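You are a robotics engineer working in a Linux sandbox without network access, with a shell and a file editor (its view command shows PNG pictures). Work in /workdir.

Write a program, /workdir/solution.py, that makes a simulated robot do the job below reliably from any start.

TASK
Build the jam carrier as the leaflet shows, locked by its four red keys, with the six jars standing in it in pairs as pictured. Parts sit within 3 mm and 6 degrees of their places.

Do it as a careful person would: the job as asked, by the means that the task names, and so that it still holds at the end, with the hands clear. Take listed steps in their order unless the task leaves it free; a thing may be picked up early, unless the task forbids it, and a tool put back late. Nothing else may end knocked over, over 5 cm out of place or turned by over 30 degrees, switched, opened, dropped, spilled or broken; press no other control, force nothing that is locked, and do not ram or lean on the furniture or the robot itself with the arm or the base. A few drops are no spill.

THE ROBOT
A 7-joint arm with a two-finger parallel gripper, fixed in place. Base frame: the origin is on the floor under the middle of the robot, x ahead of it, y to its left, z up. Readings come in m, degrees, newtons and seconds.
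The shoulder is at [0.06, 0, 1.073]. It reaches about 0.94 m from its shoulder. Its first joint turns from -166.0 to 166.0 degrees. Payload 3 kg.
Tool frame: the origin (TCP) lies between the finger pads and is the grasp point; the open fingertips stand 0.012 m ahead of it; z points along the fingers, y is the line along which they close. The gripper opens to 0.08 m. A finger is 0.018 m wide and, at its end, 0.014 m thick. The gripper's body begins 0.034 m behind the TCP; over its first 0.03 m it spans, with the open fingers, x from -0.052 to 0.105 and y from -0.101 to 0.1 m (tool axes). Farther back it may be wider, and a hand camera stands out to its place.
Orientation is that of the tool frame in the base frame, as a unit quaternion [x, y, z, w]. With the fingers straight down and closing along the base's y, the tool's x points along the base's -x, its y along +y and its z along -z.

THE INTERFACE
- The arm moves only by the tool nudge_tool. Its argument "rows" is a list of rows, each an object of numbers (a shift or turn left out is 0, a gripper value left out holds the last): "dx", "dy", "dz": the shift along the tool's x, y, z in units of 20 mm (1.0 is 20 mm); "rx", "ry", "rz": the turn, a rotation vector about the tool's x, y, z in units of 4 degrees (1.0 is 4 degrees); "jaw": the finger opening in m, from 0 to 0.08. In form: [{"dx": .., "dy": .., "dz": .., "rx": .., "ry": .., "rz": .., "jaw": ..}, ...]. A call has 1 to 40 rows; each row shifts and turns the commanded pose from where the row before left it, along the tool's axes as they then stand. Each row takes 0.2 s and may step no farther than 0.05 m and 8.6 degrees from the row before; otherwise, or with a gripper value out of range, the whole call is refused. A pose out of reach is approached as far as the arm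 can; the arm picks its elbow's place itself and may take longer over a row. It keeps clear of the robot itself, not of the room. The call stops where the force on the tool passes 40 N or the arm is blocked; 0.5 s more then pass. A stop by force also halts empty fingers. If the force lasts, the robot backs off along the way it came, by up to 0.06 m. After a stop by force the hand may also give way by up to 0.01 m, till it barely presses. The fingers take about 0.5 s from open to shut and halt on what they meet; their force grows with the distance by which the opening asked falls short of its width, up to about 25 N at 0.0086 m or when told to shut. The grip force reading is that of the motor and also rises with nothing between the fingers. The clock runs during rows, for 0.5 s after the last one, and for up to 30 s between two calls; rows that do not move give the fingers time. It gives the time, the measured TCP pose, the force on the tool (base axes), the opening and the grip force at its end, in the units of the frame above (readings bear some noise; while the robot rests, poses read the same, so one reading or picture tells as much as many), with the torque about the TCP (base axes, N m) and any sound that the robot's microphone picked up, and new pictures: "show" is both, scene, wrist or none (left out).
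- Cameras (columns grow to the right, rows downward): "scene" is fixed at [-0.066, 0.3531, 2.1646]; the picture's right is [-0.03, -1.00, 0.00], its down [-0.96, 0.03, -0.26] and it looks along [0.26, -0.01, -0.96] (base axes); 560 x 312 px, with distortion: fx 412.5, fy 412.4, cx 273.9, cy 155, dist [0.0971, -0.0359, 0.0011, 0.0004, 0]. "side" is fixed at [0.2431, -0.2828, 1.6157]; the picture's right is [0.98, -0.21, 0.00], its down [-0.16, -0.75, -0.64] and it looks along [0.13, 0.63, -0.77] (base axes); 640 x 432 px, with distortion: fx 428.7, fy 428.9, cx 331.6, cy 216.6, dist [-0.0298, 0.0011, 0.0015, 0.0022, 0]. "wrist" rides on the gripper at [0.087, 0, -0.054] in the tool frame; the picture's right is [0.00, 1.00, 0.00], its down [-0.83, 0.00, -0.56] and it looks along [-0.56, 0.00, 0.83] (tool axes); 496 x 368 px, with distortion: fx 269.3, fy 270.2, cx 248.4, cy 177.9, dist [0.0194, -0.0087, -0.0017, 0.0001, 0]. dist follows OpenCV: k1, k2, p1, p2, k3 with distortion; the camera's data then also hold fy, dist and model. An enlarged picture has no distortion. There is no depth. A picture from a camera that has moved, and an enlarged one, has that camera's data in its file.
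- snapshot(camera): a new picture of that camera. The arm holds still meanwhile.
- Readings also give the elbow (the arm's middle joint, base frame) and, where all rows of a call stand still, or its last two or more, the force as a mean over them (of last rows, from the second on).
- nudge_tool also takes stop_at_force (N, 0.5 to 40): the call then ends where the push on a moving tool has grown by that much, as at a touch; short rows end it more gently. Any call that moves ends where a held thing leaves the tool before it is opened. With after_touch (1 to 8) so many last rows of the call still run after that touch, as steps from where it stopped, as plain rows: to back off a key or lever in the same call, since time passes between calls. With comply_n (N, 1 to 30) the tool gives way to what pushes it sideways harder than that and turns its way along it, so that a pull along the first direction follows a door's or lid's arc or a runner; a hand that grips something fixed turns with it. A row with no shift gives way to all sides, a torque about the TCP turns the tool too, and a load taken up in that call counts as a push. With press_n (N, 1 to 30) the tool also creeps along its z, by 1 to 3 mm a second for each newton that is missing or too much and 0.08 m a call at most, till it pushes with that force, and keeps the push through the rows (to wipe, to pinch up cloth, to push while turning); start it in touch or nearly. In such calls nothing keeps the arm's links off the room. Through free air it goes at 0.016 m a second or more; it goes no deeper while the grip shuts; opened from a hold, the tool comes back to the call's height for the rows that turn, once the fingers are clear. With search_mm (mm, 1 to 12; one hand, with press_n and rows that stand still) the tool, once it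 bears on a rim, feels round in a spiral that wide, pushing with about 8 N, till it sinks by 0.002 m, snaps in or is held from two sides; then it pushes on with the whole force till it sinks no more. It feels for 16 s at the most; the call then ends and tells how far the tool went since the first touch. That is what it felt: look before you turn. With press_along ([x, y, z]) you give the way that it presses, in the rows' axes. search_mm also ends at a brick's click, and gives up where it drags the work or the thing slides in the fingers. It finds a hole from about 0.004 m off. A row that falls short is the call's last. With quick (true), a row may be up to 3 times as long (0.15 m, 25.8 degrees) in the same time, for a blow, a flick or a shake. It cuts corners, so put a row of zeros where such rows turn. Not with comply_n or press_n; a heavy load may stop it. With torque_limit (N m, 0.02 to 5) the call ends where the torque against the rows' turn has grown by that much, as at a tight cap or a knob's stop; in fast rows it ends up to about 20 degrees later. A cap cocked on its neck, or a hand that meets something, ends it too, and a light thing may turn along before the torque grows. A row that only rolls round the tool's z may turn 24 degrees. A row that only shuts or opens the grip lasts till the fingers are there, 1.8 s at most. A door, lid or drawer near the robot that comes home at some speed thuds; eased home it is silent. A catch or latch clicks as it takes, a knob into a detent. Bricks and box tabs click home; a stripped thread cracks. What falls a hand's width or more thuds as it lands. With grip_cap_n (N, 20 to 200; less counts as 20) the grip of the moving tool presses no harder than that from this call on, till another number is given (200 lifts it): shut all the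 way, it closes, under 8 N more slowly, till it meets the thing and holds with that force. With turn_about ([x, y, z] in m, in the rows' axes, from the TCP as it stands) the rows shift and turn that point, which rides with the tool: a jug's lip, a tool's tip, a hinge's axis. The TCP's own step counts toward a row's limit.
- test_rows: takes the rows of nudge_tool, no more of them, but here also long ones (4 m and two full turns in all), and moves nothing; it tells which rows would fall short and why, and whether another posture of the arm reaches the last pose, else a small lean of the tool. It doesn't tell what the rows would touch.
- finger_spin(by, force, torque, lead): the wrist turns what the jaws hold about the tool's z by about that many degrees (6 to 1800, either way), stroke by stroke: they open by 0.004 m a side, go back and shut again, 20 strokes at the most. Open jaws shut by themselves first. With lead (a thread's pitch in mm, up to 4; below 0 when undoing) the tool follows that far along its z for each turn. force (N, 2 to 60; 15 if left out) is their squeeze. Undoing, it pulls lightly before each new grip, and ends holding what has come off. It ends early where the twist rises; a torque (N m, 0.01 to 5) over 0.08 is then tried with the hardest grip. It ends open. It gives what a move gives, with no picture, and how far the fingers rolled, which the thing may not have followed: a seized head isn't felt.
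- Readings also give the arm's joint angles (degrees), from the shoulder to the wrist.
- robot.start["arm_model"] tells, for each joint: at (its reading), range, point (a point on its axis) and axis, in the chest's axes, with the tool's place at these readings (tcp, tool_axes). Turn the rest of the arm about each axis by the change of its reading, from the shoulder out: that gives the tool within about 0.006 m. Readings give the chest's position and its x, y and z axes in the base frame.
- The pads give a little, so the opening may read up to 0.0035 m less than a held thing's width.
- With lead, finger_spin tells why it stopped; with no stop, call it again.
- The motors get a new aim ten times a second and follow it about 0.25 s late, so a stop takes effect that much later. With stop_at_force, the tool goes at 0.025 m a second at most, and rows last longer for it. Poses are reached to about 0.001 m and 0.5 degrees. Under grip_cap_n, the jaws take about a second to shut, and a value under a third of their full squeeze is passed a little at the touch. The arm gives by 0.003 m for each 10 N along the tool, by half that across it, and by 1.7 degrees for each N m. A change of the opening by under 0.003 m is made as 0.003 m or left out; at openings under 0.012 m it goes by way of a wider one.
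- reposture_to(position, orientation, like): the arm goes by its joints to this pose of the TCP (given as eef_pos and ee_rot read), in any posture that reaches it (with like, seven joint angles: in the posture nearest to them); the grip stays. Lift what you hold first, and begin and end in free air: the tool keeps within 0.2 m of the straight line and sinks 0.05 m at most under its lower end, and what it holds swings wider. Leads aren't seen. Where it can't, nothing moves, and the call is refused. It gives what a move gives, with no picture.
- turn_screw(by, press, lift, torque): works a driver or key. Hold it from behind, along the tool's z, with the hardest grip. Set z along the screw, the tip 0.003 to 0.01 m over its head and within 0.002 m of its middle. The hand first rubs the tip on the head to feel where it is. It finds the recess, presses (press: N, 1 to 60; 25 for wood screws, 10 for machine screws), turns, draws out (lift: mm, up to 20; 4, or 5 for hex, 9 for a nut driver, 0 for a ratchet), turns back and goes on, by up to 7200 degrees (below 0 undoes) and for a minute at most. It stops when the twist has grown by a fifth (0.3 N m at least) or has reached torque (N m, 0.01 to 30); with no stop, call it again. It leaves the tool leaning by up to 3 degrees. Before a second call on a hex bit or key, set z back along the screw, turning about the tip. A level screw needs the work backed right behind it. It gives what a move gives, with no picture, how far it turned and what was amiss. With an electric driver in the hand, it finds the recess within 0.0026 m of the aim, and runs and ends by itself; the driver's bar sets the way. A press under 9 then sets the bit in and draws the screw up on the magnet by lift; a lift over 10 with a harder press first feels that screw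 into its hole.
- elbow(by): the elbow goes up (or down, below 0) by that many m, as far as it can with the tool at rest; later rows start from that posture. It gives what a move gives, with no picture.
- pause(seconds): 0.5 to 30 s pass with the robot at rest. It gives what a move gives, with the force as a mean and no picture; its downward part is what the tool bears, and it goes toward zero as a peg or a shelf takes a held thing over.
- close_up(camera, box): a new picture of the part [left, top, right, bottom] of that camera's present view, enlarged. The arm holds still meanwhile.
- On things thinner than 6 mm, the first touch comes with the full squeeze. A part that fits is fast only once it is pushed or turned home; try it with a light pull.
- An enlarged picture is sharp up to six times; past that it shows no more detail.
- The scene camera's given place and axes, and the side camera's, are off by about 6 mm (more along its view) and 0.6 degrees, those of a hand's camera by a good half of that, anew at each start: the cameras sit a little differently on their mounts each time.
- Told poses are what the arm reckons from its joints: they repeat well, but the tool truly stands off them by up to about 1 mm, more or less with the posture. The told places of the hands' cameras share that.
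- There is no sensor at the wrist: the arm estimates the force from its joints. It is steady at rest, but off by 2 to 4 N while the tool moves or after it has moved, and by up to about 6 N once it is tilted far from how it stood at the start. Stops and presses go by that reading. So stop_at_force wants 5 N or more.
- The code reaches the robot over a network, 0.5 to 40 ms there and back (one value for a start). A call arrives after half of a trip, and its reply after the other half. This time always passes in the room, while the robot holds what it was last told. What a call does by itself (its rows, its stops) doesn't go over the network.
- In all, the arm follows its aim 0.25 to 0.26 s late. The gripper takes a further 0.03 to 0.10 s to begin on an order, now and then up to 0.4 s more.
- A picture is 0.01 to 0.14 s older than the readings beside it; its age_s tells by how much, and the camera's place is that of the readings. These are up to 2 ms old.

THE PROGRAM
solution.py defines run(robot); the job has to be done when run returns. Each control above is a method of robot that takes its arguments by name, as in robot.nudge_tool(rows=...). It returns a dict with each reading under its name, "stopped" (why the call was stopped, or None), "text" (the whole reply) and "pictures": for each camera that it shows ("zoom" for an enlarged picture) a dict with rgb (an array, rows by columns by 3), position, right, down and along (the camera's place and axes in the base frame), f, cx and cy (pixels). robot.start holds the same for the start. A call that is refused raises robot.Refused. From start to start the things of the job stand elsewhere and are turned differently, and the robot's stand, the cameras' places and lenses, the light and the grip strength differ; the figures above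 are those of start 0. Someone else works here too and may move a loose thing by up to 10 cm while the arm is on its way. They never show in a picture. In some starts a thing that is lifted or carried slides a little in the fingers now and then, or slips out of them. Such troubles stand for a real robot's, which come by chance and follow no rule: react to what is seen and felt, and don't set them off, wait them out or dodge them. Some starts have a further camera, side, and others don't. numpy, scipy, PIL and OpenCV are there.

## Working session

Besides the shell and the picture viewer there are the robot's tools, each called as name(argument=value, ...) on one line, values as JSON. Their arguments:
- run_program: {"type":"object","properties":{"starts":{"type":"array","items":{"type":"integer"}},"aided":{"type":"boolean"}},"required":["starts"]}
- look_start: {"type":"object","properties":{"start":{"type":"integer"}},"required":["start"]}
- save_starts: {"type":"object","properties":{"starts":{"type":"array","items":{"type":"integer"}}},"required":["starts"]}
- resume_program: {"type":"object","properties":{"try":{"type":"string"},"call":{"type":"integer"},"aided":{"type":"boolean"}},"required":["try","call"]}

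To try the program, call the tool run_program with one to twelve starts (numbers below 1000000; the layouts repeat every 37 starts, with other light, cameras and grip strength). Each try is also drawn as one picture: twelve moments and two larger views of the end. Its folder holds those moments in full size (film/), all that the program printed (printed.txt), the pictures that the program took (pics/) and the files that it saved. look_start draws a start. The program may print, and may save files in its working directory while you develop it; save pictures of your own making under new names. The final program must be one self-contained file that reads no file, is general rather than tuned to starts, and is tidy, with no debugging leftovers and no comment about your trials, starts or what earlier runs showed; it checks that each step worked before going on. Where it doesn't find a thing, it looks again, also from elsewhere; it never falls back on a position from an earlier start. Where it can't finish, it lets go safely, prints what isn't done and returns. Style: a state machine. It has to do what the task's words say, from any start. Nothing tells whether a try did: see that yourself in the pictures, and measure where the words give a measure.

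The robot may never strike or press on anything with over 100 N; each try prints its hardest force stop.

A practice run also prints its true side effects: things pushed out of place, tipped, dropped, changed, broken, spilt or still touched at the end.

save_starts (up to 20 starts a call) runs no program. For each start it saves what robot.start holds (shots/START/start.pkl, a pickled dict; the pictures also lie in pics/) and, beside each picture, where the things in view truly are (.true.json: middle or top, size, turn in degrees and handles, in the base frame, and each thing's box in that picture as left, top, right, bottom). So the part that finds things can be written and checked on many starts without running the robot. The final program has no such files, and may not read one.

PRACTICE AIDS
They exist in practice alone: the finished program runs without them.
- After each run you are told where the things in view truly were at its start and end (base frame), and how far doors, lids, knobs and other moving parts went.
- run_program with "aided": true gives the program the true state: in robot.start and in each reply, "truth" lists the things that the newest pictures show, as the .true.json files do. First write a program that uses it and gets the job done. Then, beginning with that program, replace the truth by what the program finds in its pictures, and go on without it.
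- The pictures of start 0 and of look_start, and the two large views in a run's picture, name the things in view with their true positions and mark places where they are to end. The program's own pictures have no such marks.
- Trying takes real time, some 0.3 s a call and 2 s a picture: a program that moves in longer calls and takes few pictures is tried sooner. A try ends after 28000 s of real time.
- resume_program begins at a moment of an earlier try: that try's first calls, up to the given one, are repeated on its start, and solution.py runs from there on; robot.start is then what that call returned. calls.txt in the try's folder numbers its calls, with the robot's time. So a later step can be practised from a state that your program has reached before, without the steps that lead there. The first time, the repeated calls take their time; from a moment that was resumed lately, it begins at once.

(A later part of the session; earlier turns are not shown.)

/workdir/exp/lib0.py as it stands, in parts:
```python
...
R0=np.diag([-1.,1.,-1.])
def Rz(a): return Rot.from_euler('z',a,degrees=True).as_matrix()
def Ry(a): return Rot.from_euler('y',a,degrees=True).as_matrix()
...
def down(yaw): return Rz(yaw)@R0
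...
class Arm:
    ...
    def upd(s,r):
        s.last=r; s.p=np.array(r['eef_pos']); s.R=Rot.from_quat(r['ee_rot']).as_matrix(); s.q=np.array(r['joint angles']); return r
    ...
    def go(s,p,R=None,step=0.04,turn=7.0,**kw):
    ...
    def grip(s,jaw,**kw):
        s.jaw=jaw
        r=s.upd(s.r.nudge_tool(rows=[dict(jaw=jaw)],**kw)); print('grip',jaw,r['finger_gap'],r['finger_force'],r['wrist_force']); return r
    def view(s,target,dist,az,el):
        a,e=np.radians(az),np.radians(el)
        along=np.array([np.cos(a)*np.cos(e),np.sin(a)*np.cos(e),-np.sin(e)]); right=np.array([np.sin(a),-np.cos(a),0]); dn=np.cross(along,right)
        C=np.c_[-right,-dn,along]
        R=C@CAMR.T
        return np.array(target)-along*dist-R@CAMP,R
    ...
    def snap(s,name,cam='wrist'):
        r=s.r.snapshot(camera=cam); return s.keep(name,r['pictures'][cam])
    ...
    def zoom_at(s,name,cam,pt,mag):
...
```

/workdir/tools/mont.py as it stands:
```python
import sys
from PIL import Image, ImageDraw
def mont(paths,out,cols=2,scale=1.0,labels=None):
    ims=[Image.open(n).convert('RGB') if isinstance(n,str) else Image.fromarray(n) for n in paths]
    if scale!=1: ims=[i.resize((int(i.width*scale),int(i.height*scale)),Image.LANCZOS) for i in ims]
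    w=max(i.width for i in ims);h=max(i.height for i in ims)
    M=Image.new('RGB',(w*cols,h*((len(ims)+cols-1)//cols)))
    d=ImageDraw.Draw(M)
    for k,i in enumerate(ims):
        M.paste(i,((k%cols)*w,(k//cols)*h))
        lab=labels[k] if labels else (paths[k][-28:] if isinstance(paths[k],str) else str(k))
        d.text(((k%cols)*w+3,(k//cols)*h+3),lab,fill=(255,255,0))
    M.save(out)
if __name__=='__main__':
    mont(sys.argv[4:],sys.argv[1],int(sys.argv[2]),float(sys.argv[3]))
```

View /tmp/m1.png

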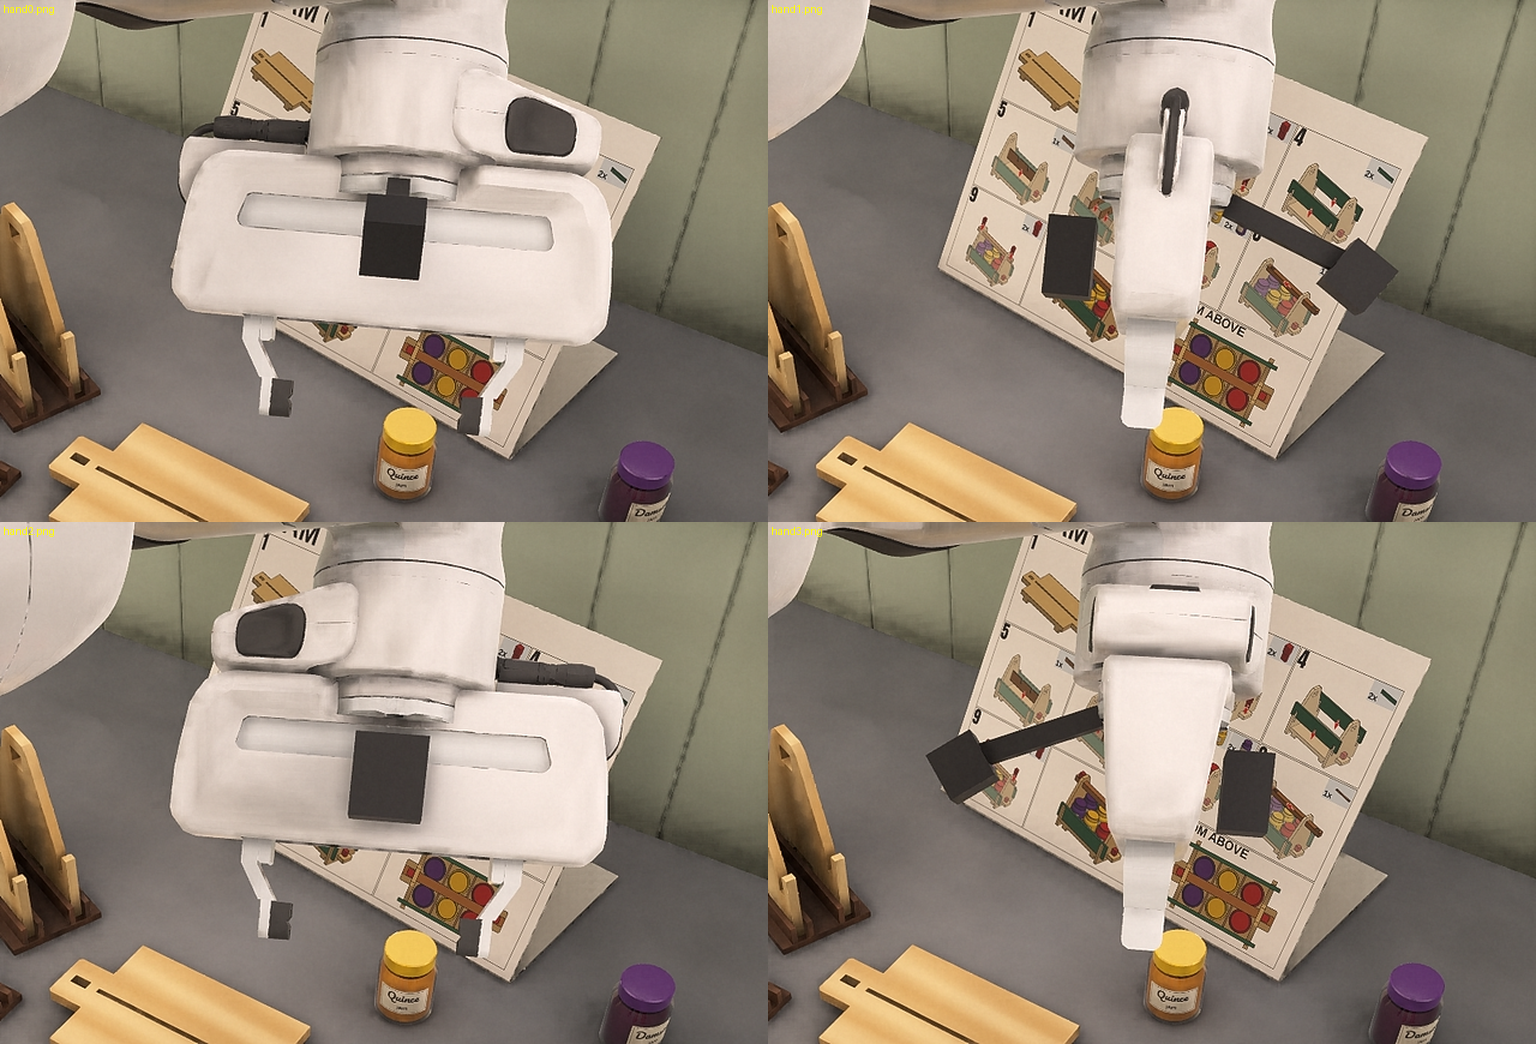

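View /tmp/m2.png

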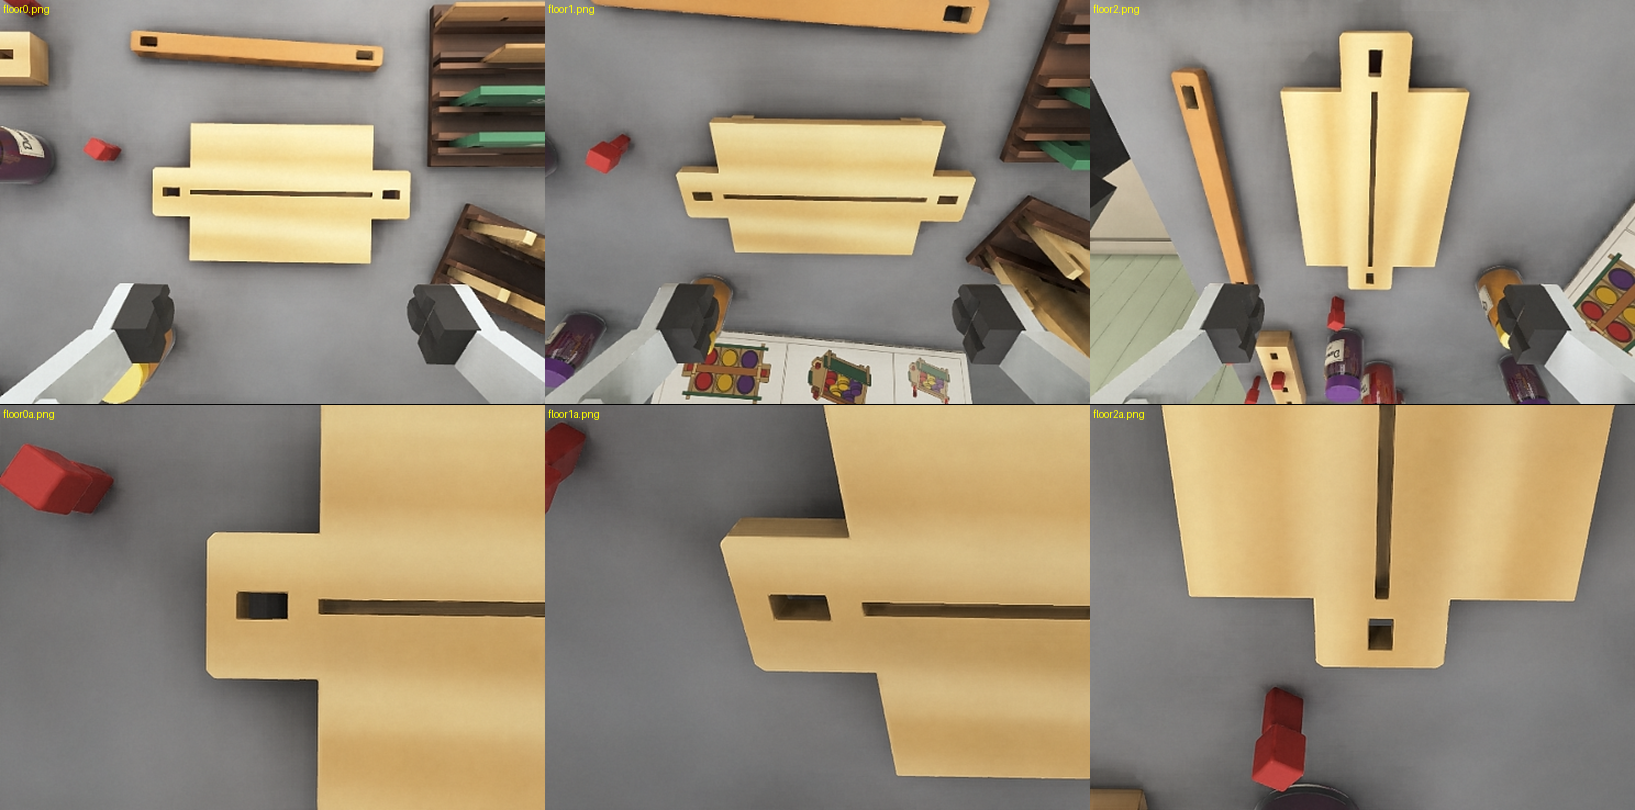

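```bash
cd /workdir; cat >> exp/lib0.py <<'EOF'
class Kin:
    def __init__(s,st):
        m=st['arm_model']; s.at=np.radians(m['at']); s.lim=np.radians(m['range']); s.c=np.array(st['chest position']); A=np.array(st['chest axes']).T
        s.pt=np.array(m['point'])@A.T+s.c; ax=np.array(m['axis'])@A.T; s.ax=ax/np.linalg.norm(ax,axis=1)[:,None]
        s.tcp=A@np.array(m['tcp'])+s.c; s.R=Rot.from_matrix(A@np.array(m['tool_axes']).T).as_matrix()
    def fk(s,q):
        R=np.eye(3); t=np.zeros(3); P=[];W=[]
        Q=Rot.from_rotvec(s.ax*(q-s.at)[:,None]).as_matrix()
        for i in range(7):
            P.append(R@s.pt[i]+t); W.append(R@s.ax[i])
            t=t+R@(s.pt[i]-Q[i]@s.pt[i]); R=R@Q[i]
        p=R@s.tcp+t; P=np.array(P); W=np.array(W)
        return p,R@s.R,np.r_[np.cross(W,p-P).T,W.T],P
    def ik(s,p,R,q0=None):
        az=np.arctan2(p[1],p[0]-0.06); best=None
        for q7 in ([-150,-45,60] if q0 is None else [0]):
            q=np.array([az,0.2,0,2.0,0,1.0,np.radians(q7)]) if q0 is None else np.radians(q0)
            for it in range(60):
                a,B,J,_=s.fk(q); e=np.r_[p-a,0.3*Rot.from_matrix(R@B.T).as_rotvec()]; J[3:]*=0.3
                Ji=J.T@np.linalg.inv(J@J.T+1e-4*np.eye(6)); z=np.zeros(7); z[2]=-0.3*q[2]
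                dq=Ji@e+(z-Ji@J@z)*(it<45); dq*=min(1,0.4/np.abs(dq).max()); q=np.clip(q+dq,s.lim[:,0]+0.03,s.lim[:,1]-0.03)
            c=np.linalg.norm(e)*1000+abs(q[2])
            if best is None or c<best[0]: best=(c,np.degrees(q),np.linalg.norm(e))
        return best[1],best[2]
def travel(A,p,R):
    K=Kin(A.r.start); q,e=K.ik(np.array(p,float),R)
    try:
        r=A.upd(A.r.reposture_to(position=[float(x) for x in p],orientation=[float(x) for x in Rot.from_matrix(R).as_quat()],like=[float(x) for x in q]))
    except A.r.Refused as x:
        print('REFUSED',x,q,e); return False
    print('travel',np.round(p,3),'ik',np.round(q),round(e,4),'->',A.q,'err',np.round((A.p-p)*1000,1),'t',r['clock'],r['stopped']); return True
EOF
cat > exp/e2.py <<'EOF'
def run(robot):
    A=Arm(robot)
    T=robot.start['truth']
    c=robot.start['pictures']['side']; C=np.array(c['position'])
    P=np.array([0.36,0.06,1.30])
    v=P-C; v/=np.linalg.norm(v)
    az=np.degrees(np.arctan2(v[1],v[0])); el=np.degrees(np.arcsin(-v[2]))
    def get(n,k=0): return [t for t in T if t['name']==n][k]
    # racks
    E=np.array([0.228,0.708,0.80]); S=np.array([0.07,0.59,0.76])
    for nm,X,views in [('erack',E,[(22,56,0.30),(112,50,0.30),(-68,70,0.3)]),('srack',S,[(45,56,0.27),(45,89,0.3),(135,56,0.27),(-45,56,0.27)])]:
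        for k,(a,e,d) in enumerate(views):
            p,R=A.view(X,d,a,e)
            if travel(A,p+[0,0,0.05],R):
                A.go(p,R); A.snap(f'{nm}{k}')
    for nm,k,dz,op,mag,off in [('carrier end',0,-0.012,0.03,2.0,0.07),('carrier side',1,-0.008,0.025,1.7,0.015),('long divider',0,-0.006,0.02,2.1,0.015),('short divider',1,-0.006,0.02,3,0.012),('handle bar',0,-0.002,0.04,1.5,0),('wooden key',0,-0.004,0.04,5,0.012),('damson jam jar',1,-0.004,0.075,3.5,0.03)]:
        t=get(nm,k); g=np.array(t['centre']); g[2]=t['foot_top_z'][1]+dz
        y=t['yaw']; a0=np.degrees(np.arctan2(g[1],g[0]-0.06))
        y=min([y-360,y-180,y,y+180,y+360],key=lambda y:abs(y-a0-45))
        R=down(y); n=nm.replace(' ','_')
        A.jaw=op
        travel(A,np.r_[g[:2],1.1],R); A.grip(op)
        A.go(g+[0,0,0.04],R); A.snap(n+'_pre'); A.go(g,R,step=0.01); A.grip(0.0); A.go(g+[0,0,0.04],R,step=0.01); A.go(np.r_[g[:2],1.12],R); A.snap(n+'_held')
        for j,roll in enumerate([90,0]):
            Rs=Rz(az)@Ry(el)@Rz(roll)@R0
            PP=P-Rs[:,2]*off
            if j==0: travel(A,PP,Rs)
            A.go(PP,Rs); A.zoom_at(f'{n}_s{j}','side',P,mag)
        travel(A,np.r_[g[:2],1.12],R); A.go(g+[0,0,0.04],R); A.go(g,R,step=0.01,stop_at_force=10); A.grip(op); A.go(np.r_[g[:2],1.1],R)
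EOF
cat exp/lib0.py exp/e2.py > solution.py
```

```text
(no output)
```

run_program(starts=[0], aided=true)

```text
start 0: the program ran to its end; ended at 234 s after 154 calls; force stops 0; side effects: none; picture: runs/004_start0/film.png
truly, at the start (base frame, m): carrier floor middle [0.348, 0.467, 0.752], turned -45.0 degrees; carrier end middle [0.205, 0.699, 0.827], turned -68.0 degrees; carrier side middle [0.082, 0.605, 0.771], turned -45.0 degrees; short divider middle [-0.025, 0.598, 0.766], turned -45.0 degrees; carrier end middle [0.251, 0.718, 0.827], turned -68.0 degrees; carrier side middle [0.11, 0.633, 0.771], turned -45.0 degrees; short divider middle [0.076, 0.498, 0.766], turned -45.0 degrees; long divider middle [0.054, 0.576, 0.769], turned -45.0 degrees; handle bar middle [0.263, 0.347, 0.748], turned 132.0 degrees; wooden key middle [0.444, 0.314, 0.759], turned -170.0 degrees; wooden key middle [0.481, 0.146, 0.763], turned -45.0 degrees; wooden key middle [0.397, 0.152, 0.759], turned 159.0 degrees; wooden key middle [0.488, 0.064, 0.759], turned 104.0 degrees; damson jam jar middle [0.735, 0.398, 0.777], turned 13.0 degrees; damson jam jar middle [0.511, 0.256, 0.777], turned -85.0 degrees; quince jam jar middle [0.638, 0.046, 0.777], turned -9.0 degrees
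truly, at the end (base frame, m): carrier floor middle [0.348, 0.467, 0.752], turned -45.0 degrees; carrier end middle [0.205, 0.698, 0.827], turned -68.0 degrees; carrier side middle [0.081, 0.604, 0.771], turned -45.0 degrees; short divider middle [-0.026, 0.597, 0.766], turned -45.0 degrees; carrier end middle [0.251, 0.718, 0.827], turned -68.0 degrees; carrier side middle [0.108, 0.634, 0.771], turned -45.0 degrees; short divider middle [0.075, 0.497, 0.766], turned -45.0 degrees; long divider middle [0.052, 0.575, 0.769], turned -45.0 degrees; handle bar middle [0.262, 0.347, 0.748], turned 132.0 degrees; wooden key middle [0.443, 0.314, 0.759], turned -170.0 degrees; wooden key middle [0.481, 0.146, 0.763], turned -45.0 degrees; wooden key middle [0.397, 0.152, 0.759], turned 159.0 degrees; wooden key middle [0.488, 0.064, 0.759], turned 104.0 degrees; damson jam jar middle [0.735, 0.398, 0.777], turned 13.0 degrees; damson jam jar middle [0.51, 0.257, 0.777], turned -85.0 degrees; quince jam jar middle [0.638, 0.046, 0.777], turned -9.0 degrees
 -25.3  12.3 111.2 -27.  121.5 -53.8] F [0.7, 1.3, 1.1] t 195.4
travel [0.444 0.314 1.12 ] ik [ 39. -11.  -0. 123.   0.  67.  29.] 0.0 -> [ 36.7 -10.9   2.2 123.5   0.8  67.4  28.6] err [-0.3 -0.5  0.3] t 198.2 None
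go [0.444 0.314 0.814] err [ 1.6 -0.4 -0.3] 0.37 q [ 38.1  19.7   0.9 137.6  -1.2  22.5  30.1] F [1.0, 1.5, 1.6] t 200.4
go [0.444 0.314 0.774] err [ 0.2 -0.7 -0.2] 0.29 q [ 38.4  25.9   0.6 136.5  -1.6  17.6  30.6] F [-0.3, 2.1, 1.7] t 202.5
grip 0.04 0.0403 0.1 [0.6, 0.6, 1.0]
go [0.444 0.314 1.1  ] err [-1.4  0.8  0.4] 0.57 q [ 36.2 -10.2   3.1 125.8   0.5  64.4  28.6] F [0.4, 0.7, 0.7] t 205.7
travel [0.511 0.256 1.1  ] ik [ 30.  -6.   0. 121.   0.  65. -65.] 0.0 -> [ 35.9  -6.4  -6.1 121.7  -0.7  64.4 -64.7] err [-0.5 -0.1  0. ] t 208.7 None
grip 0.075 0.0754 0.1 [-0.2, 1.8, 1.0]
go [0.511 0.256 0.85 ] err [ 0.5 -0.4  0.5] 0.25 q [ 33.9  16.9  -4.1 133.8   2.   29.5 -67. ] F [-0.6, 1.7, 1.7] t 211.6
go [0.511 0.256 0.81 ] err [-0.3 -0.4 -0.6] 0.19 q [ 33.2  22.7  -3.3 133.2   2.6  24.3 -67.3] F [0.1, -0.1, 1.7] t 213.2
grip 0.0 0.0455 23.4 [1.0, 0.7, 2.1]
go [0.511 0.256 0.85 ] err [-0.8  0.2 -1.4] 0.58 q [ 32.6  17.1  -2.9 133.8   2.8  29.4 -67.7] F [1.0, 1.5, -2.0] t 216.0
go [0.511 0.256 1.12 ] err [-1.   0.5  1.8] 0.52 q [ 31.7  -7.1  -1.8 119.2  -0.7  67.8 -64.6] F [0.7, 1.2, -2.7] t 217.9
travel [0.366 0.079 1.323] ik [  34.  -22.    0.  106.  -29.  127. -138.] 0.0 -> [  35.6  -22.1   -1.   106.3  -29.7  127.  -138. ] err [-0.1 -0.5  0.2] t 220.5 None
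go [0.3664 0.0787 1.3226] err [ 0.1  0.5 -0.4] 0.08 q [  35.6  -22.    -1.   106.3  -29.6  127.  -137.8] F [1.6, 0.7, -2.0] t 221.2
go [0.3664 0.0787 1.3226] err [-0.3  0.3  0.5] 0.16 q [ 19.8 -22.8  10.7 106.9 -27.3 124.3 -52.3] F [0.1, 1.5, -2.1] t 224.5
travel [0.511 0.256 1.12 ] ik [ 30.  -7.   0. 119.   0.  68. -65.] 0.0 -> [ 25.9  -6.8   3.6 119.1   0.2  67.8 -65.5] err [ 0.2  0.3 -0.3] t 226.7 None
go [0.511 0.256 0.85 ] err [-0.2 -0.1  0.4] 0.25 q [ 29.8  16.8  -0.3 133.9   0.2  29.2 -65.8] F [-0.4, 0.5, -0.5] t 228.9
STOP stopped in row 5: the force on the tool changed by as much as was asked; the commanded pose now lies on the row's line, as far along as the tool got
go [0.511 0.256 0.81 ] err [0.6 0.8 1.9] 0.22 q [ 2.970e+01  2.240e+01 -1.000e-01  1.331e+02  0.000e+00  2.450e+01
 -6.510e+01] F [0.1, 0.9, -1.0] t 231.3
grip 0.075 0.0749 0.1 [-1.0, 0.5, 1.6]
go [0.511 0.256 1.1  ] err [ 0.3 -1.   0. ] 0.26 q [ 27.9  -6.2   1.4 121.5   0.4  64.7 -65.7] F [0.7, 1.0, 0.7] t 234.4
```

```bash
cd /workdir/runs/004_start0; grep -E "^grip 0.0 |STOP|REFUSED" printed.txt | cut -c1-100; grep ^go printed.txt | head -14; python3 ../../tools/mont.py /tmp/m1.png 3 1 carrier_end_s0.png carrier_end_s1.png carrier_side_s0.png long_divider_s0.png short_divider_s0.png handle_bar_s0.png wooden_key_s0.png wooden_key_s1.png damson_jam_jar_s0.png;  python3 ../../tools/mont.py /tmp/m2.png 4 1 erack*.png srack*.png *_held.png
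```

```text
grip 0.0 0.0099 25.7 [-0.2, 1.0, -0.4]
STOP stopped in row 4: the force on the tool changed by as much as was asked; the commanded pose now
grip 0.0 0.0081 25.0 [-0.4, 1.2, 1.6]
STOP stopped in row 5: the force on the tool changed by as much as was asked; the commanded pose now
grip 0.0 0.0036 24.9 [1.1, 0.9, 1.8]
STOP stopped in row 5: the force on the tool changed by as much as was asked; the commanded pose now
grip 0.0 0.0039 25.2 [-0.6, 0.2, 1.9]
grip 0.0 0.0195 25.1 [0.6, 0.1, 1.2]
grip 0.0 0.0153 25.2 [0.4, 0.8, 1.3]
grip 0.0 0.0455 23.4 [1.0, 0.7, 2.1]
STOP stopped in row 5: the force on the tool changed by as much as was asked; the commanded pose now
go [0.1531 0.6777 0.9947] err [0.8 0.5 0.9] 0.35 q [80.3 27.7  2.2 91.1 -1.3 61.2 60.6] F [0.4, 0.0, 0.7] t 3.5
go [0.2657 0.6147 0.9852] err [-0.1 -0.2 -0.1] 0.24 q [ 67.7  19.7   3.3 106.3   3.9  49.3 -43.7] F [0.7, 0.4, 2.1] t 7.7
go [0.2163 0.737  1.0085] err [-0.1  0.   0.2] 0.28 q [  51.7   38.6   32.9   81.8  -14.6   53.4 -208.1] F [-0.2, 1.1, 2.6] t 13.3
go [0.0248 0.5448 0.9298] err [ 0.4  0.7 -0.2] 0.27 q [ 91.   10.9   2.7 127.5  -0.8  41.4  49.3] F [0.4, 0.1, 1.1] t 21.2
go [0.0971 0.6171 0.9673] err [ 0.1 -0.5  0.2] 0.21 q [78.5 35.2  2.5 82.  17.3 90.6 31.8] F [-0.1, 1.4, 1.7] t 24.4
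go [0.1152 0.5448 0.9298] err [-0.3 -0.4  0.6] 0.42 q [ 81.4  11.    2.9 127.1  -0.8  41.8 -49.8] F [0.0, 0.1, 1.0] t 28.1
go [0.0248 0.6352 0.9298] err [-0.5  0.2 -0.3] 0.31 q [  56.8   31.    40.6  105.9  -25.1   52.5 -205.6] F [0.3, 1.0, 2.4] t 33.6
go [0.205 0.699 0.935] err [-0.1  0.6 -0.1] 0.14 q [ 77.9  37.3   0.5  84.6  -0.4  58.2 -33.4] F [-0.1, -0.1, 1.8] t 41.1
go [0.205 0.699 0.895] err [-0.6  0.6 -0.2] 0.14 q [ 77.7  40.3   0.8  85.7  -0.7  54.1 -33.1] F [-0.7, 0.2, 0.1] t 42.6
go [0.205 0.699 0.935] err [0.2 0.1 0.5] 0.6 q [ 77.2  36.8   1.4  85.4  -0.9  57.3 -33.6] F [0.0, 1.8, -1.3] t 45.0
go [0.205 0.699 1.12 ] err [ 0.9  0.3 -0.7] 0.47 q [ 77.9  31.6   0.5  66.4  -0.2  82.4 -33.7] F [-0.7, 1.6, 0.9] t 46.6
go [0.3748 0.1035 1.3528] err [0.7 0.1 0.3] 0.35 q [  36.   -16.3    0.7   96.4  -29.9  131.8 -138.4] F [0.3, 0.9, -1.2] t 50.6
go [0.3748 0.1035 1.3528] err [ 0.5  0.7 -0.3] 0.47 q [ 23.4 -16.9  10.4  96.9 -28.  129.9 -51.4] F [0.6, 0.1, -0.3] t 53.9
go [0.205 0.699 0.935] err [1.2 0.4 0.4] 0.29 q [ 75.3  37.2   3.7  84.8  -2.6  58.  -32.2] F [-0.6, 0.6, 0.4] t 57.9
```

View /tmp/m1.png

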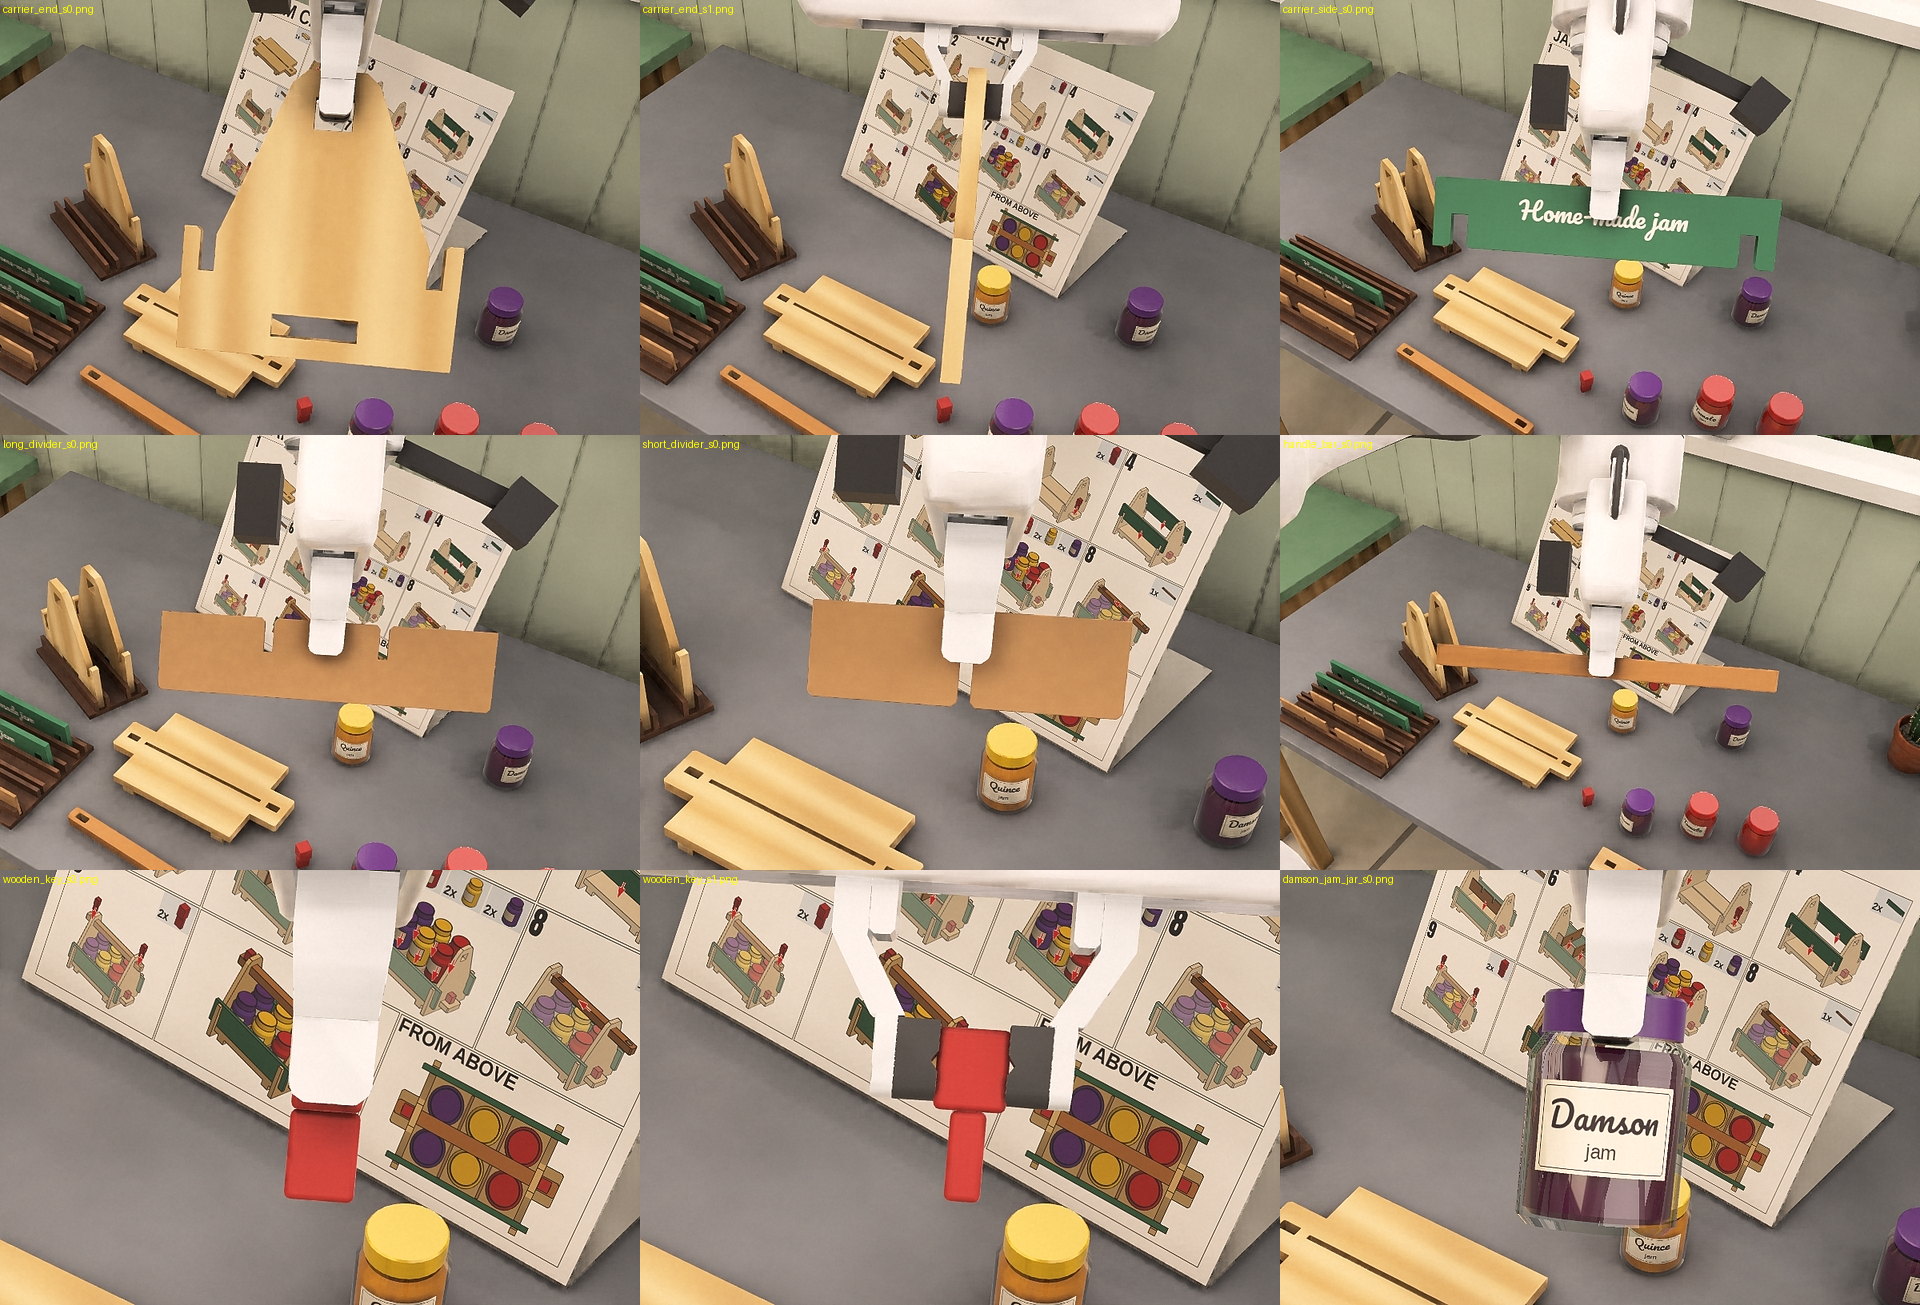

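View /tmp/m2.png

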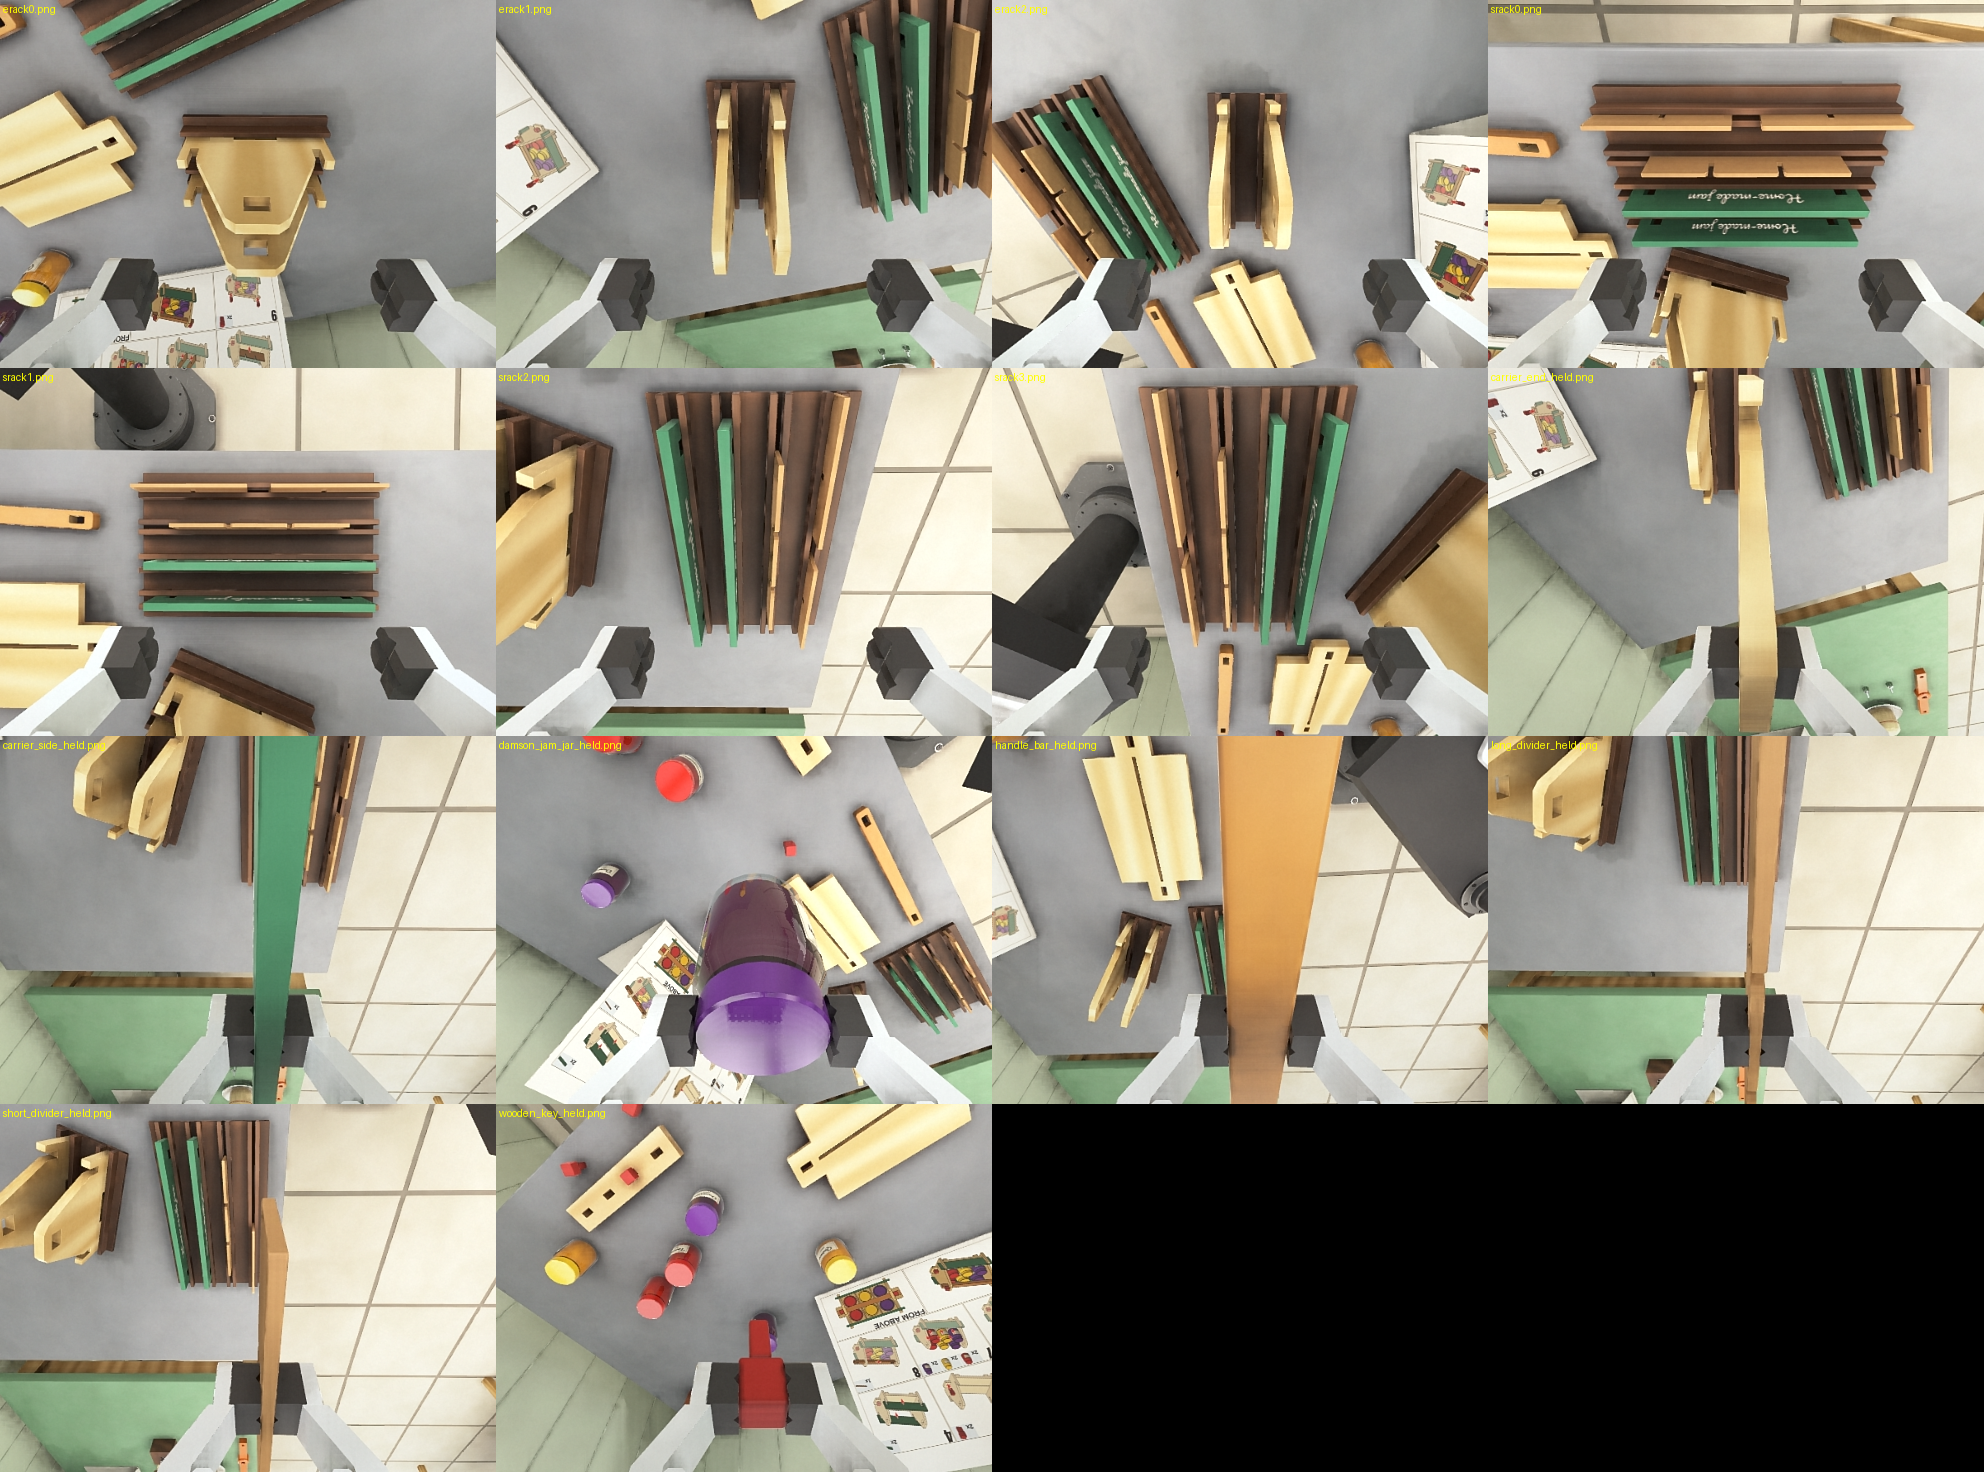

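```bash
cd /workdir; cat > tools/rect.py <<'EOF'
import pickle,numpy as np,cv2
def load(p): return pickle.load(open(p,'rb'))
def proj(d,X):
    C=np.c_[d['right'],d['down'],d['along']]; v=(X-d['position'])@C
    x=v[...,0]/v[...,2]; y=v[...,1]/v[...,2]
    if 'dist' in d:
        k1,k2,p1,p2,k3=d['dist']; r=x*x+y*y; g=1+k1*r+k2*r*r
        x,y=x*g+2*p1*x*y+p2*(r+2*x*x),y*g+p1*(r+2*y*y)+2*p2*x*y
    return d['f']*x+d['cx'],d.get('fy',d['f'])*y+d['cy']
def rect(d,O,U,V,ur,vr,s=5):
    u=np.arange(ur[0]*s,ur[1]*s)/s/1000; v=np.arange(vr[0]*s,vr[1]*s)/s/1000
    X=O+u[None,:,None]*U+v[:,None,None]*V
    a,b=proj(d,X)
    return cv2.remap(d['rgb'],a.astype('f4'),b.astype('f4'),cv2.INTER_CUBIC)
EOF
python3 - <<'EOF'
import sys; sys.path.insert(0,'tools')
from rect import *
np.set_printoptions(precision=1,suppress=True,linewidth=200)
def outline(name,th,ur,vr,seed,test,eps=0.35):
    d=load(f'runs/004_start0/{name}.pkl'); R=d['R']
    sg=np.sign(R[:,1]@(d['position']-d['eef']))
    s=8
    im=rect(d,d['eef']+sg*R[:,1]*th/2000,R[:,0],R[:,2],ur,vr,s)
    cv2.imwrite(f'/tmp/r_{name}.png',im[...,::-1])
    return im
outline('carrier_end_s0',10,(-90,90),(-25,160),None,None)
outline('carrier_side_s0',8,(-125,125),(-20,50),None,None)
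outline('long_divider_s0',4,(-100,100),(-20,50),None,None)
outline('short_divider_s0',4,(-70,70),(-20,50),None,None)
outline('wooden_key_s0',8,(-20,20),(-20,50),None,None)
outline('damson_jam_jar_s0',0,(-40,40),(-20,80),None,None)
def edges(name,ur,vr,rows=(),cols=(),thr=14):
    im=cv2.imread(f'/tmp/r_{name}.png').astype('f4'); s=8
    for kind,vals in (('v',rows),('u',cols)):
        for v in vals:
            if kind=='v': i=int((v-vr[0])*s); L=im[i-4:i+5].mean(0); o=ur[0]
            else: i=int((v-ur[0])*s); L=im[:,i-4:i+5].mean(1); o=vr[0]
            g=np.linalg.norm(np.gradient(cv2.GaussianBlur(L,(1,0),0,sigmaY=1.5) if False else L,axis=0),axis=1)
            g=np.convolve(g,[1/4,1/2,1/4],'same')
            pk=[k for k in range(1,len(g)-1) if g[k]>thr and g[k]>=g[k-1] and g[k]>g[k+1]]
            print(name,kind,v,[f"{o+(k+0.5*(g[k-1]-g[k+1])/(g[k-1]-2*g[k]+g[k+1]))/s:.1f}({g[k]:.0f})" for k in pk])
edges('carrier_end_s0',(-90,90),(-25,160),rows=[-5,18,30,50,70,95,100,115,130,142],cols=[-74,-63,-15,0,14,45,63,74],thr=9)
EOF
```

```text
carrier_end_s0 v -5 ['-69.1(11)', '-68.1(15)', '-54.5(12)', '-53.7(34)', '-50.3(48)', '-49.5(56)', '-48.1(19)', '-45.6(11)', '-44.6(11)', '-32.4(26)', '-31.0(19)', '-30.4(9)', '-29.7(24)', '-25.3(24)', '-24.9(20)', '-24.1(10)', '-23.4(21)', '-22.1(19)', '-19.8(24)', '-19.0(32)', '-18.1(17)', '-7.3(47)', '-6.6(15)', '4.1(10)', '5.3(9)', '10.4(25)', '11.1(62)', '12.1(11)', '21.9(11)', '24.8(11)', '25.9(13)', '45.4(10)', '46.2(47)', '47.2(11)', '49.3(42)', '51.3(16)', '52.0(14)']
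carrier_end_s0 v 18 ['-60.4(10)', '-59.6(41)', '-57.2(11)', '-56.4(13)', '-52.6(13)', '-52.0(47)', '-51.3(15)', '-50.3(10)', '-49.2(9)', '-42.9(20)', '-42.1(28)', '-41.3(23)', '-40.2(20)', '-39.7(19)', '-36.7(33)', '-36.1(15)', '-35.5(11)', '-33.4(11)', '-32.8(25)', '-31.7(31)', '-9.2(9)', '-8.3(27)', '-3.9(14)', '2.1(13)', '4.2(10)', '8.3(20)', '9.8(51)', '11.0(54)', '11.8(28)', '33.6(23)', '34.2(14)', '34.8(18)', '35.5(10)', '36.9(17)', '37.9(34)', '38.6(11)', '44.1(21)', '44.9(25)', '50.8(28)', '52.5(26)', '59.7(21)', '60.0(24)', '64.9(31)', '66.6(28)', '67.4(22)', '72.0(29)', '73.5(22)', '74.6(31)', '75.2(10)', '83.7(15)', '84.5(16)', '88.1(41)', '88.9(16)']
carrier_end_s0 v 30 ['-62.7(44)', '-60.4(14)', '-59.6(11)', '-40.0(13)', '-39.0(10)', '-38.3(14)', '-37.3(9)', '38.2(13)', '40.3(15)', '40.9(20)', '41.5(60)', '42.4(64)', '43.1(62)', '44.2(62)', '45.2(15)', '46.2(10)', '47.2(12)', '60.5(19)', '63.3(13)', '64.3(19)', '65.9(11)', '66.5(21)', '68.7(15)', '71.3(15)', '72.5(13)', '73.1(11)', '79.6(18)', '80.4(18)', '84.0(35)']
carrier_end_s0 v 50 ['-67.8(34)', '-65.6(17)', '-64.7(10)', '-54.7(19)', '-48.2(9)', '-46.6(10)', '-43.5(14)', '46.2(13)', '47.0(33)', '47.9(19)', '48.5(11)', '51.8(9)', '52.8(15)', '54.3(22)', '58.9(22)', '61.9(13)', '72.8(14)', '73.6(18)', '77.0(40)']
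carrier_end_s0 v 70 ['-51.8(33)', '-51.1(11)', '55.0(17)', '56.0(10)', '65.9(14)', '66.8(16)', '70.1(24)', '88.8(24)', '89.8(10)']
carrier_end_s0 v 95 ['-75.3(25)', '-66.9(10)', '-66.2(44)', '-64.8(16)', '-57.8(17)', '-57.1(38)', '60.9(19)', '61.6(35)', '68.3(13)', '69.0(10)', '69.7(45)', '70.3(10)', '78.3(10)', '79.0(39)']
carrier_end_s0 v 100 ['-75.6(18)', '-67.1(12)', '-66.3(29)', '-65.2(11)', '-57.3(26)', '60.6(21)', '64.2(18)', '68.2(10)', '69.1(12)', '69.8(41)', '78.4(11)', '79.1(40)']
carrier_end_s0 v 115 ['-81.4(22)', '-81.3(22)', '-75.6(17)', '79.1(42)']
carrier_end_s0 v 130 ['-79.5(11)', '-78.9(15)', '-78.4(17)', '-77.7(10)', '-77.2(9)', '-75.7(41)', '-14.9(10)', '-14.5(10)', '25.6(27)', '79.2(33)']
carrier_end_s0 v 142 ['78.4(11)', '79.1(35)']
carrier_end_s0 u -74 ['79.1(33)', '148.9(10)', '157.9(29)']
carrier_end_s0 u -63 ['30.0(10)', '31.4(16)', '32.8(10)', '42.7(10)', '50.9(17)', '51.8(14)', '54.2(22)', '102.7(19)', '103.5(35)']
carrier_end_s0 u -15 ['-24.5(11)', '-23.8(30)', '-23.1(13)', '-21.8(11)', '-19.7(13)', '-8.0(16)', '124.5(43)', '125.2(12)', '129.7(36)', '136.2(27)', '137.2(40)', '138.3(13)', '153.1(44)', '154.6(21)', '155.2(22)']
carrier_end_s0 u 0 ['-5.8(12)', '-5.2(36)', '-4.5(23)', '12.5(12)', '13.5(37)', '13.7(36)', '16.3(9)', '17.7(25)', '18.8(11)', '21.5(12)', '22.1(33)', '22.8(15)', '123.7(12)', '124.5(28)', '137.4(35)', '138.1(16)', '148.8(26)', '149.5(10)']
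carrier_end_s0 u 14 ['-8.7(47)', '123.6(12)', '124.7(50)', '125.4(16)', '136.6(19)', '137.3(36)', '148.7(19)']
carrier_end_s0 u 45 ['-21.5(11)', '-20.8(29)', '-19.9(11)', '-8.7(10)', '-8.1(28)', '-7.3(13)', '-1.5(13)', '-0.8(16)', '28.3(20)', '29.3(20)', '40.9(14)', '149.0(29)', '149.8(11)']
carrier_end_s0 u 63 ['-14.9(36)', '-1.8(21)', '-1.1(31)', '-0.5(12)', '10.8(43)', '16.5(41)', '20.1(40)', '26.2(39)', '30.0(17)', '30.8(11)', '31.9(13)', '32.8(30)', '33.4(14)', '34.3(17)', '35.0(25)', '36.3(19)', '52.4(9)', '53.3(41)', '54.1(10)', '54.7(13)', '57.1(13)', '59.1(10)', '59.9(10)', '72.0(20)', '73.0(21)', '89.6(12)', '90.1(11)', '101.5(12)', '103.0(12)', '103.7(43)', '148.8(23)']
carrier_end_s0 u 74 ['-11.2(33)', '1.8(26)', '2.6(19)', '17.4(26)', '18.4(14)', '19.1(10)', '22.5(13)', '23.2(11)', '26.4(13)', '39.3(16)', '40.4(15)', '44.2(40)', '45.2(37)', '45.9(13)', '59.5(10)', '60.0(11)', '62.4(32)', '79.6(18)', '148.9(25)', '149.8(10)']
```

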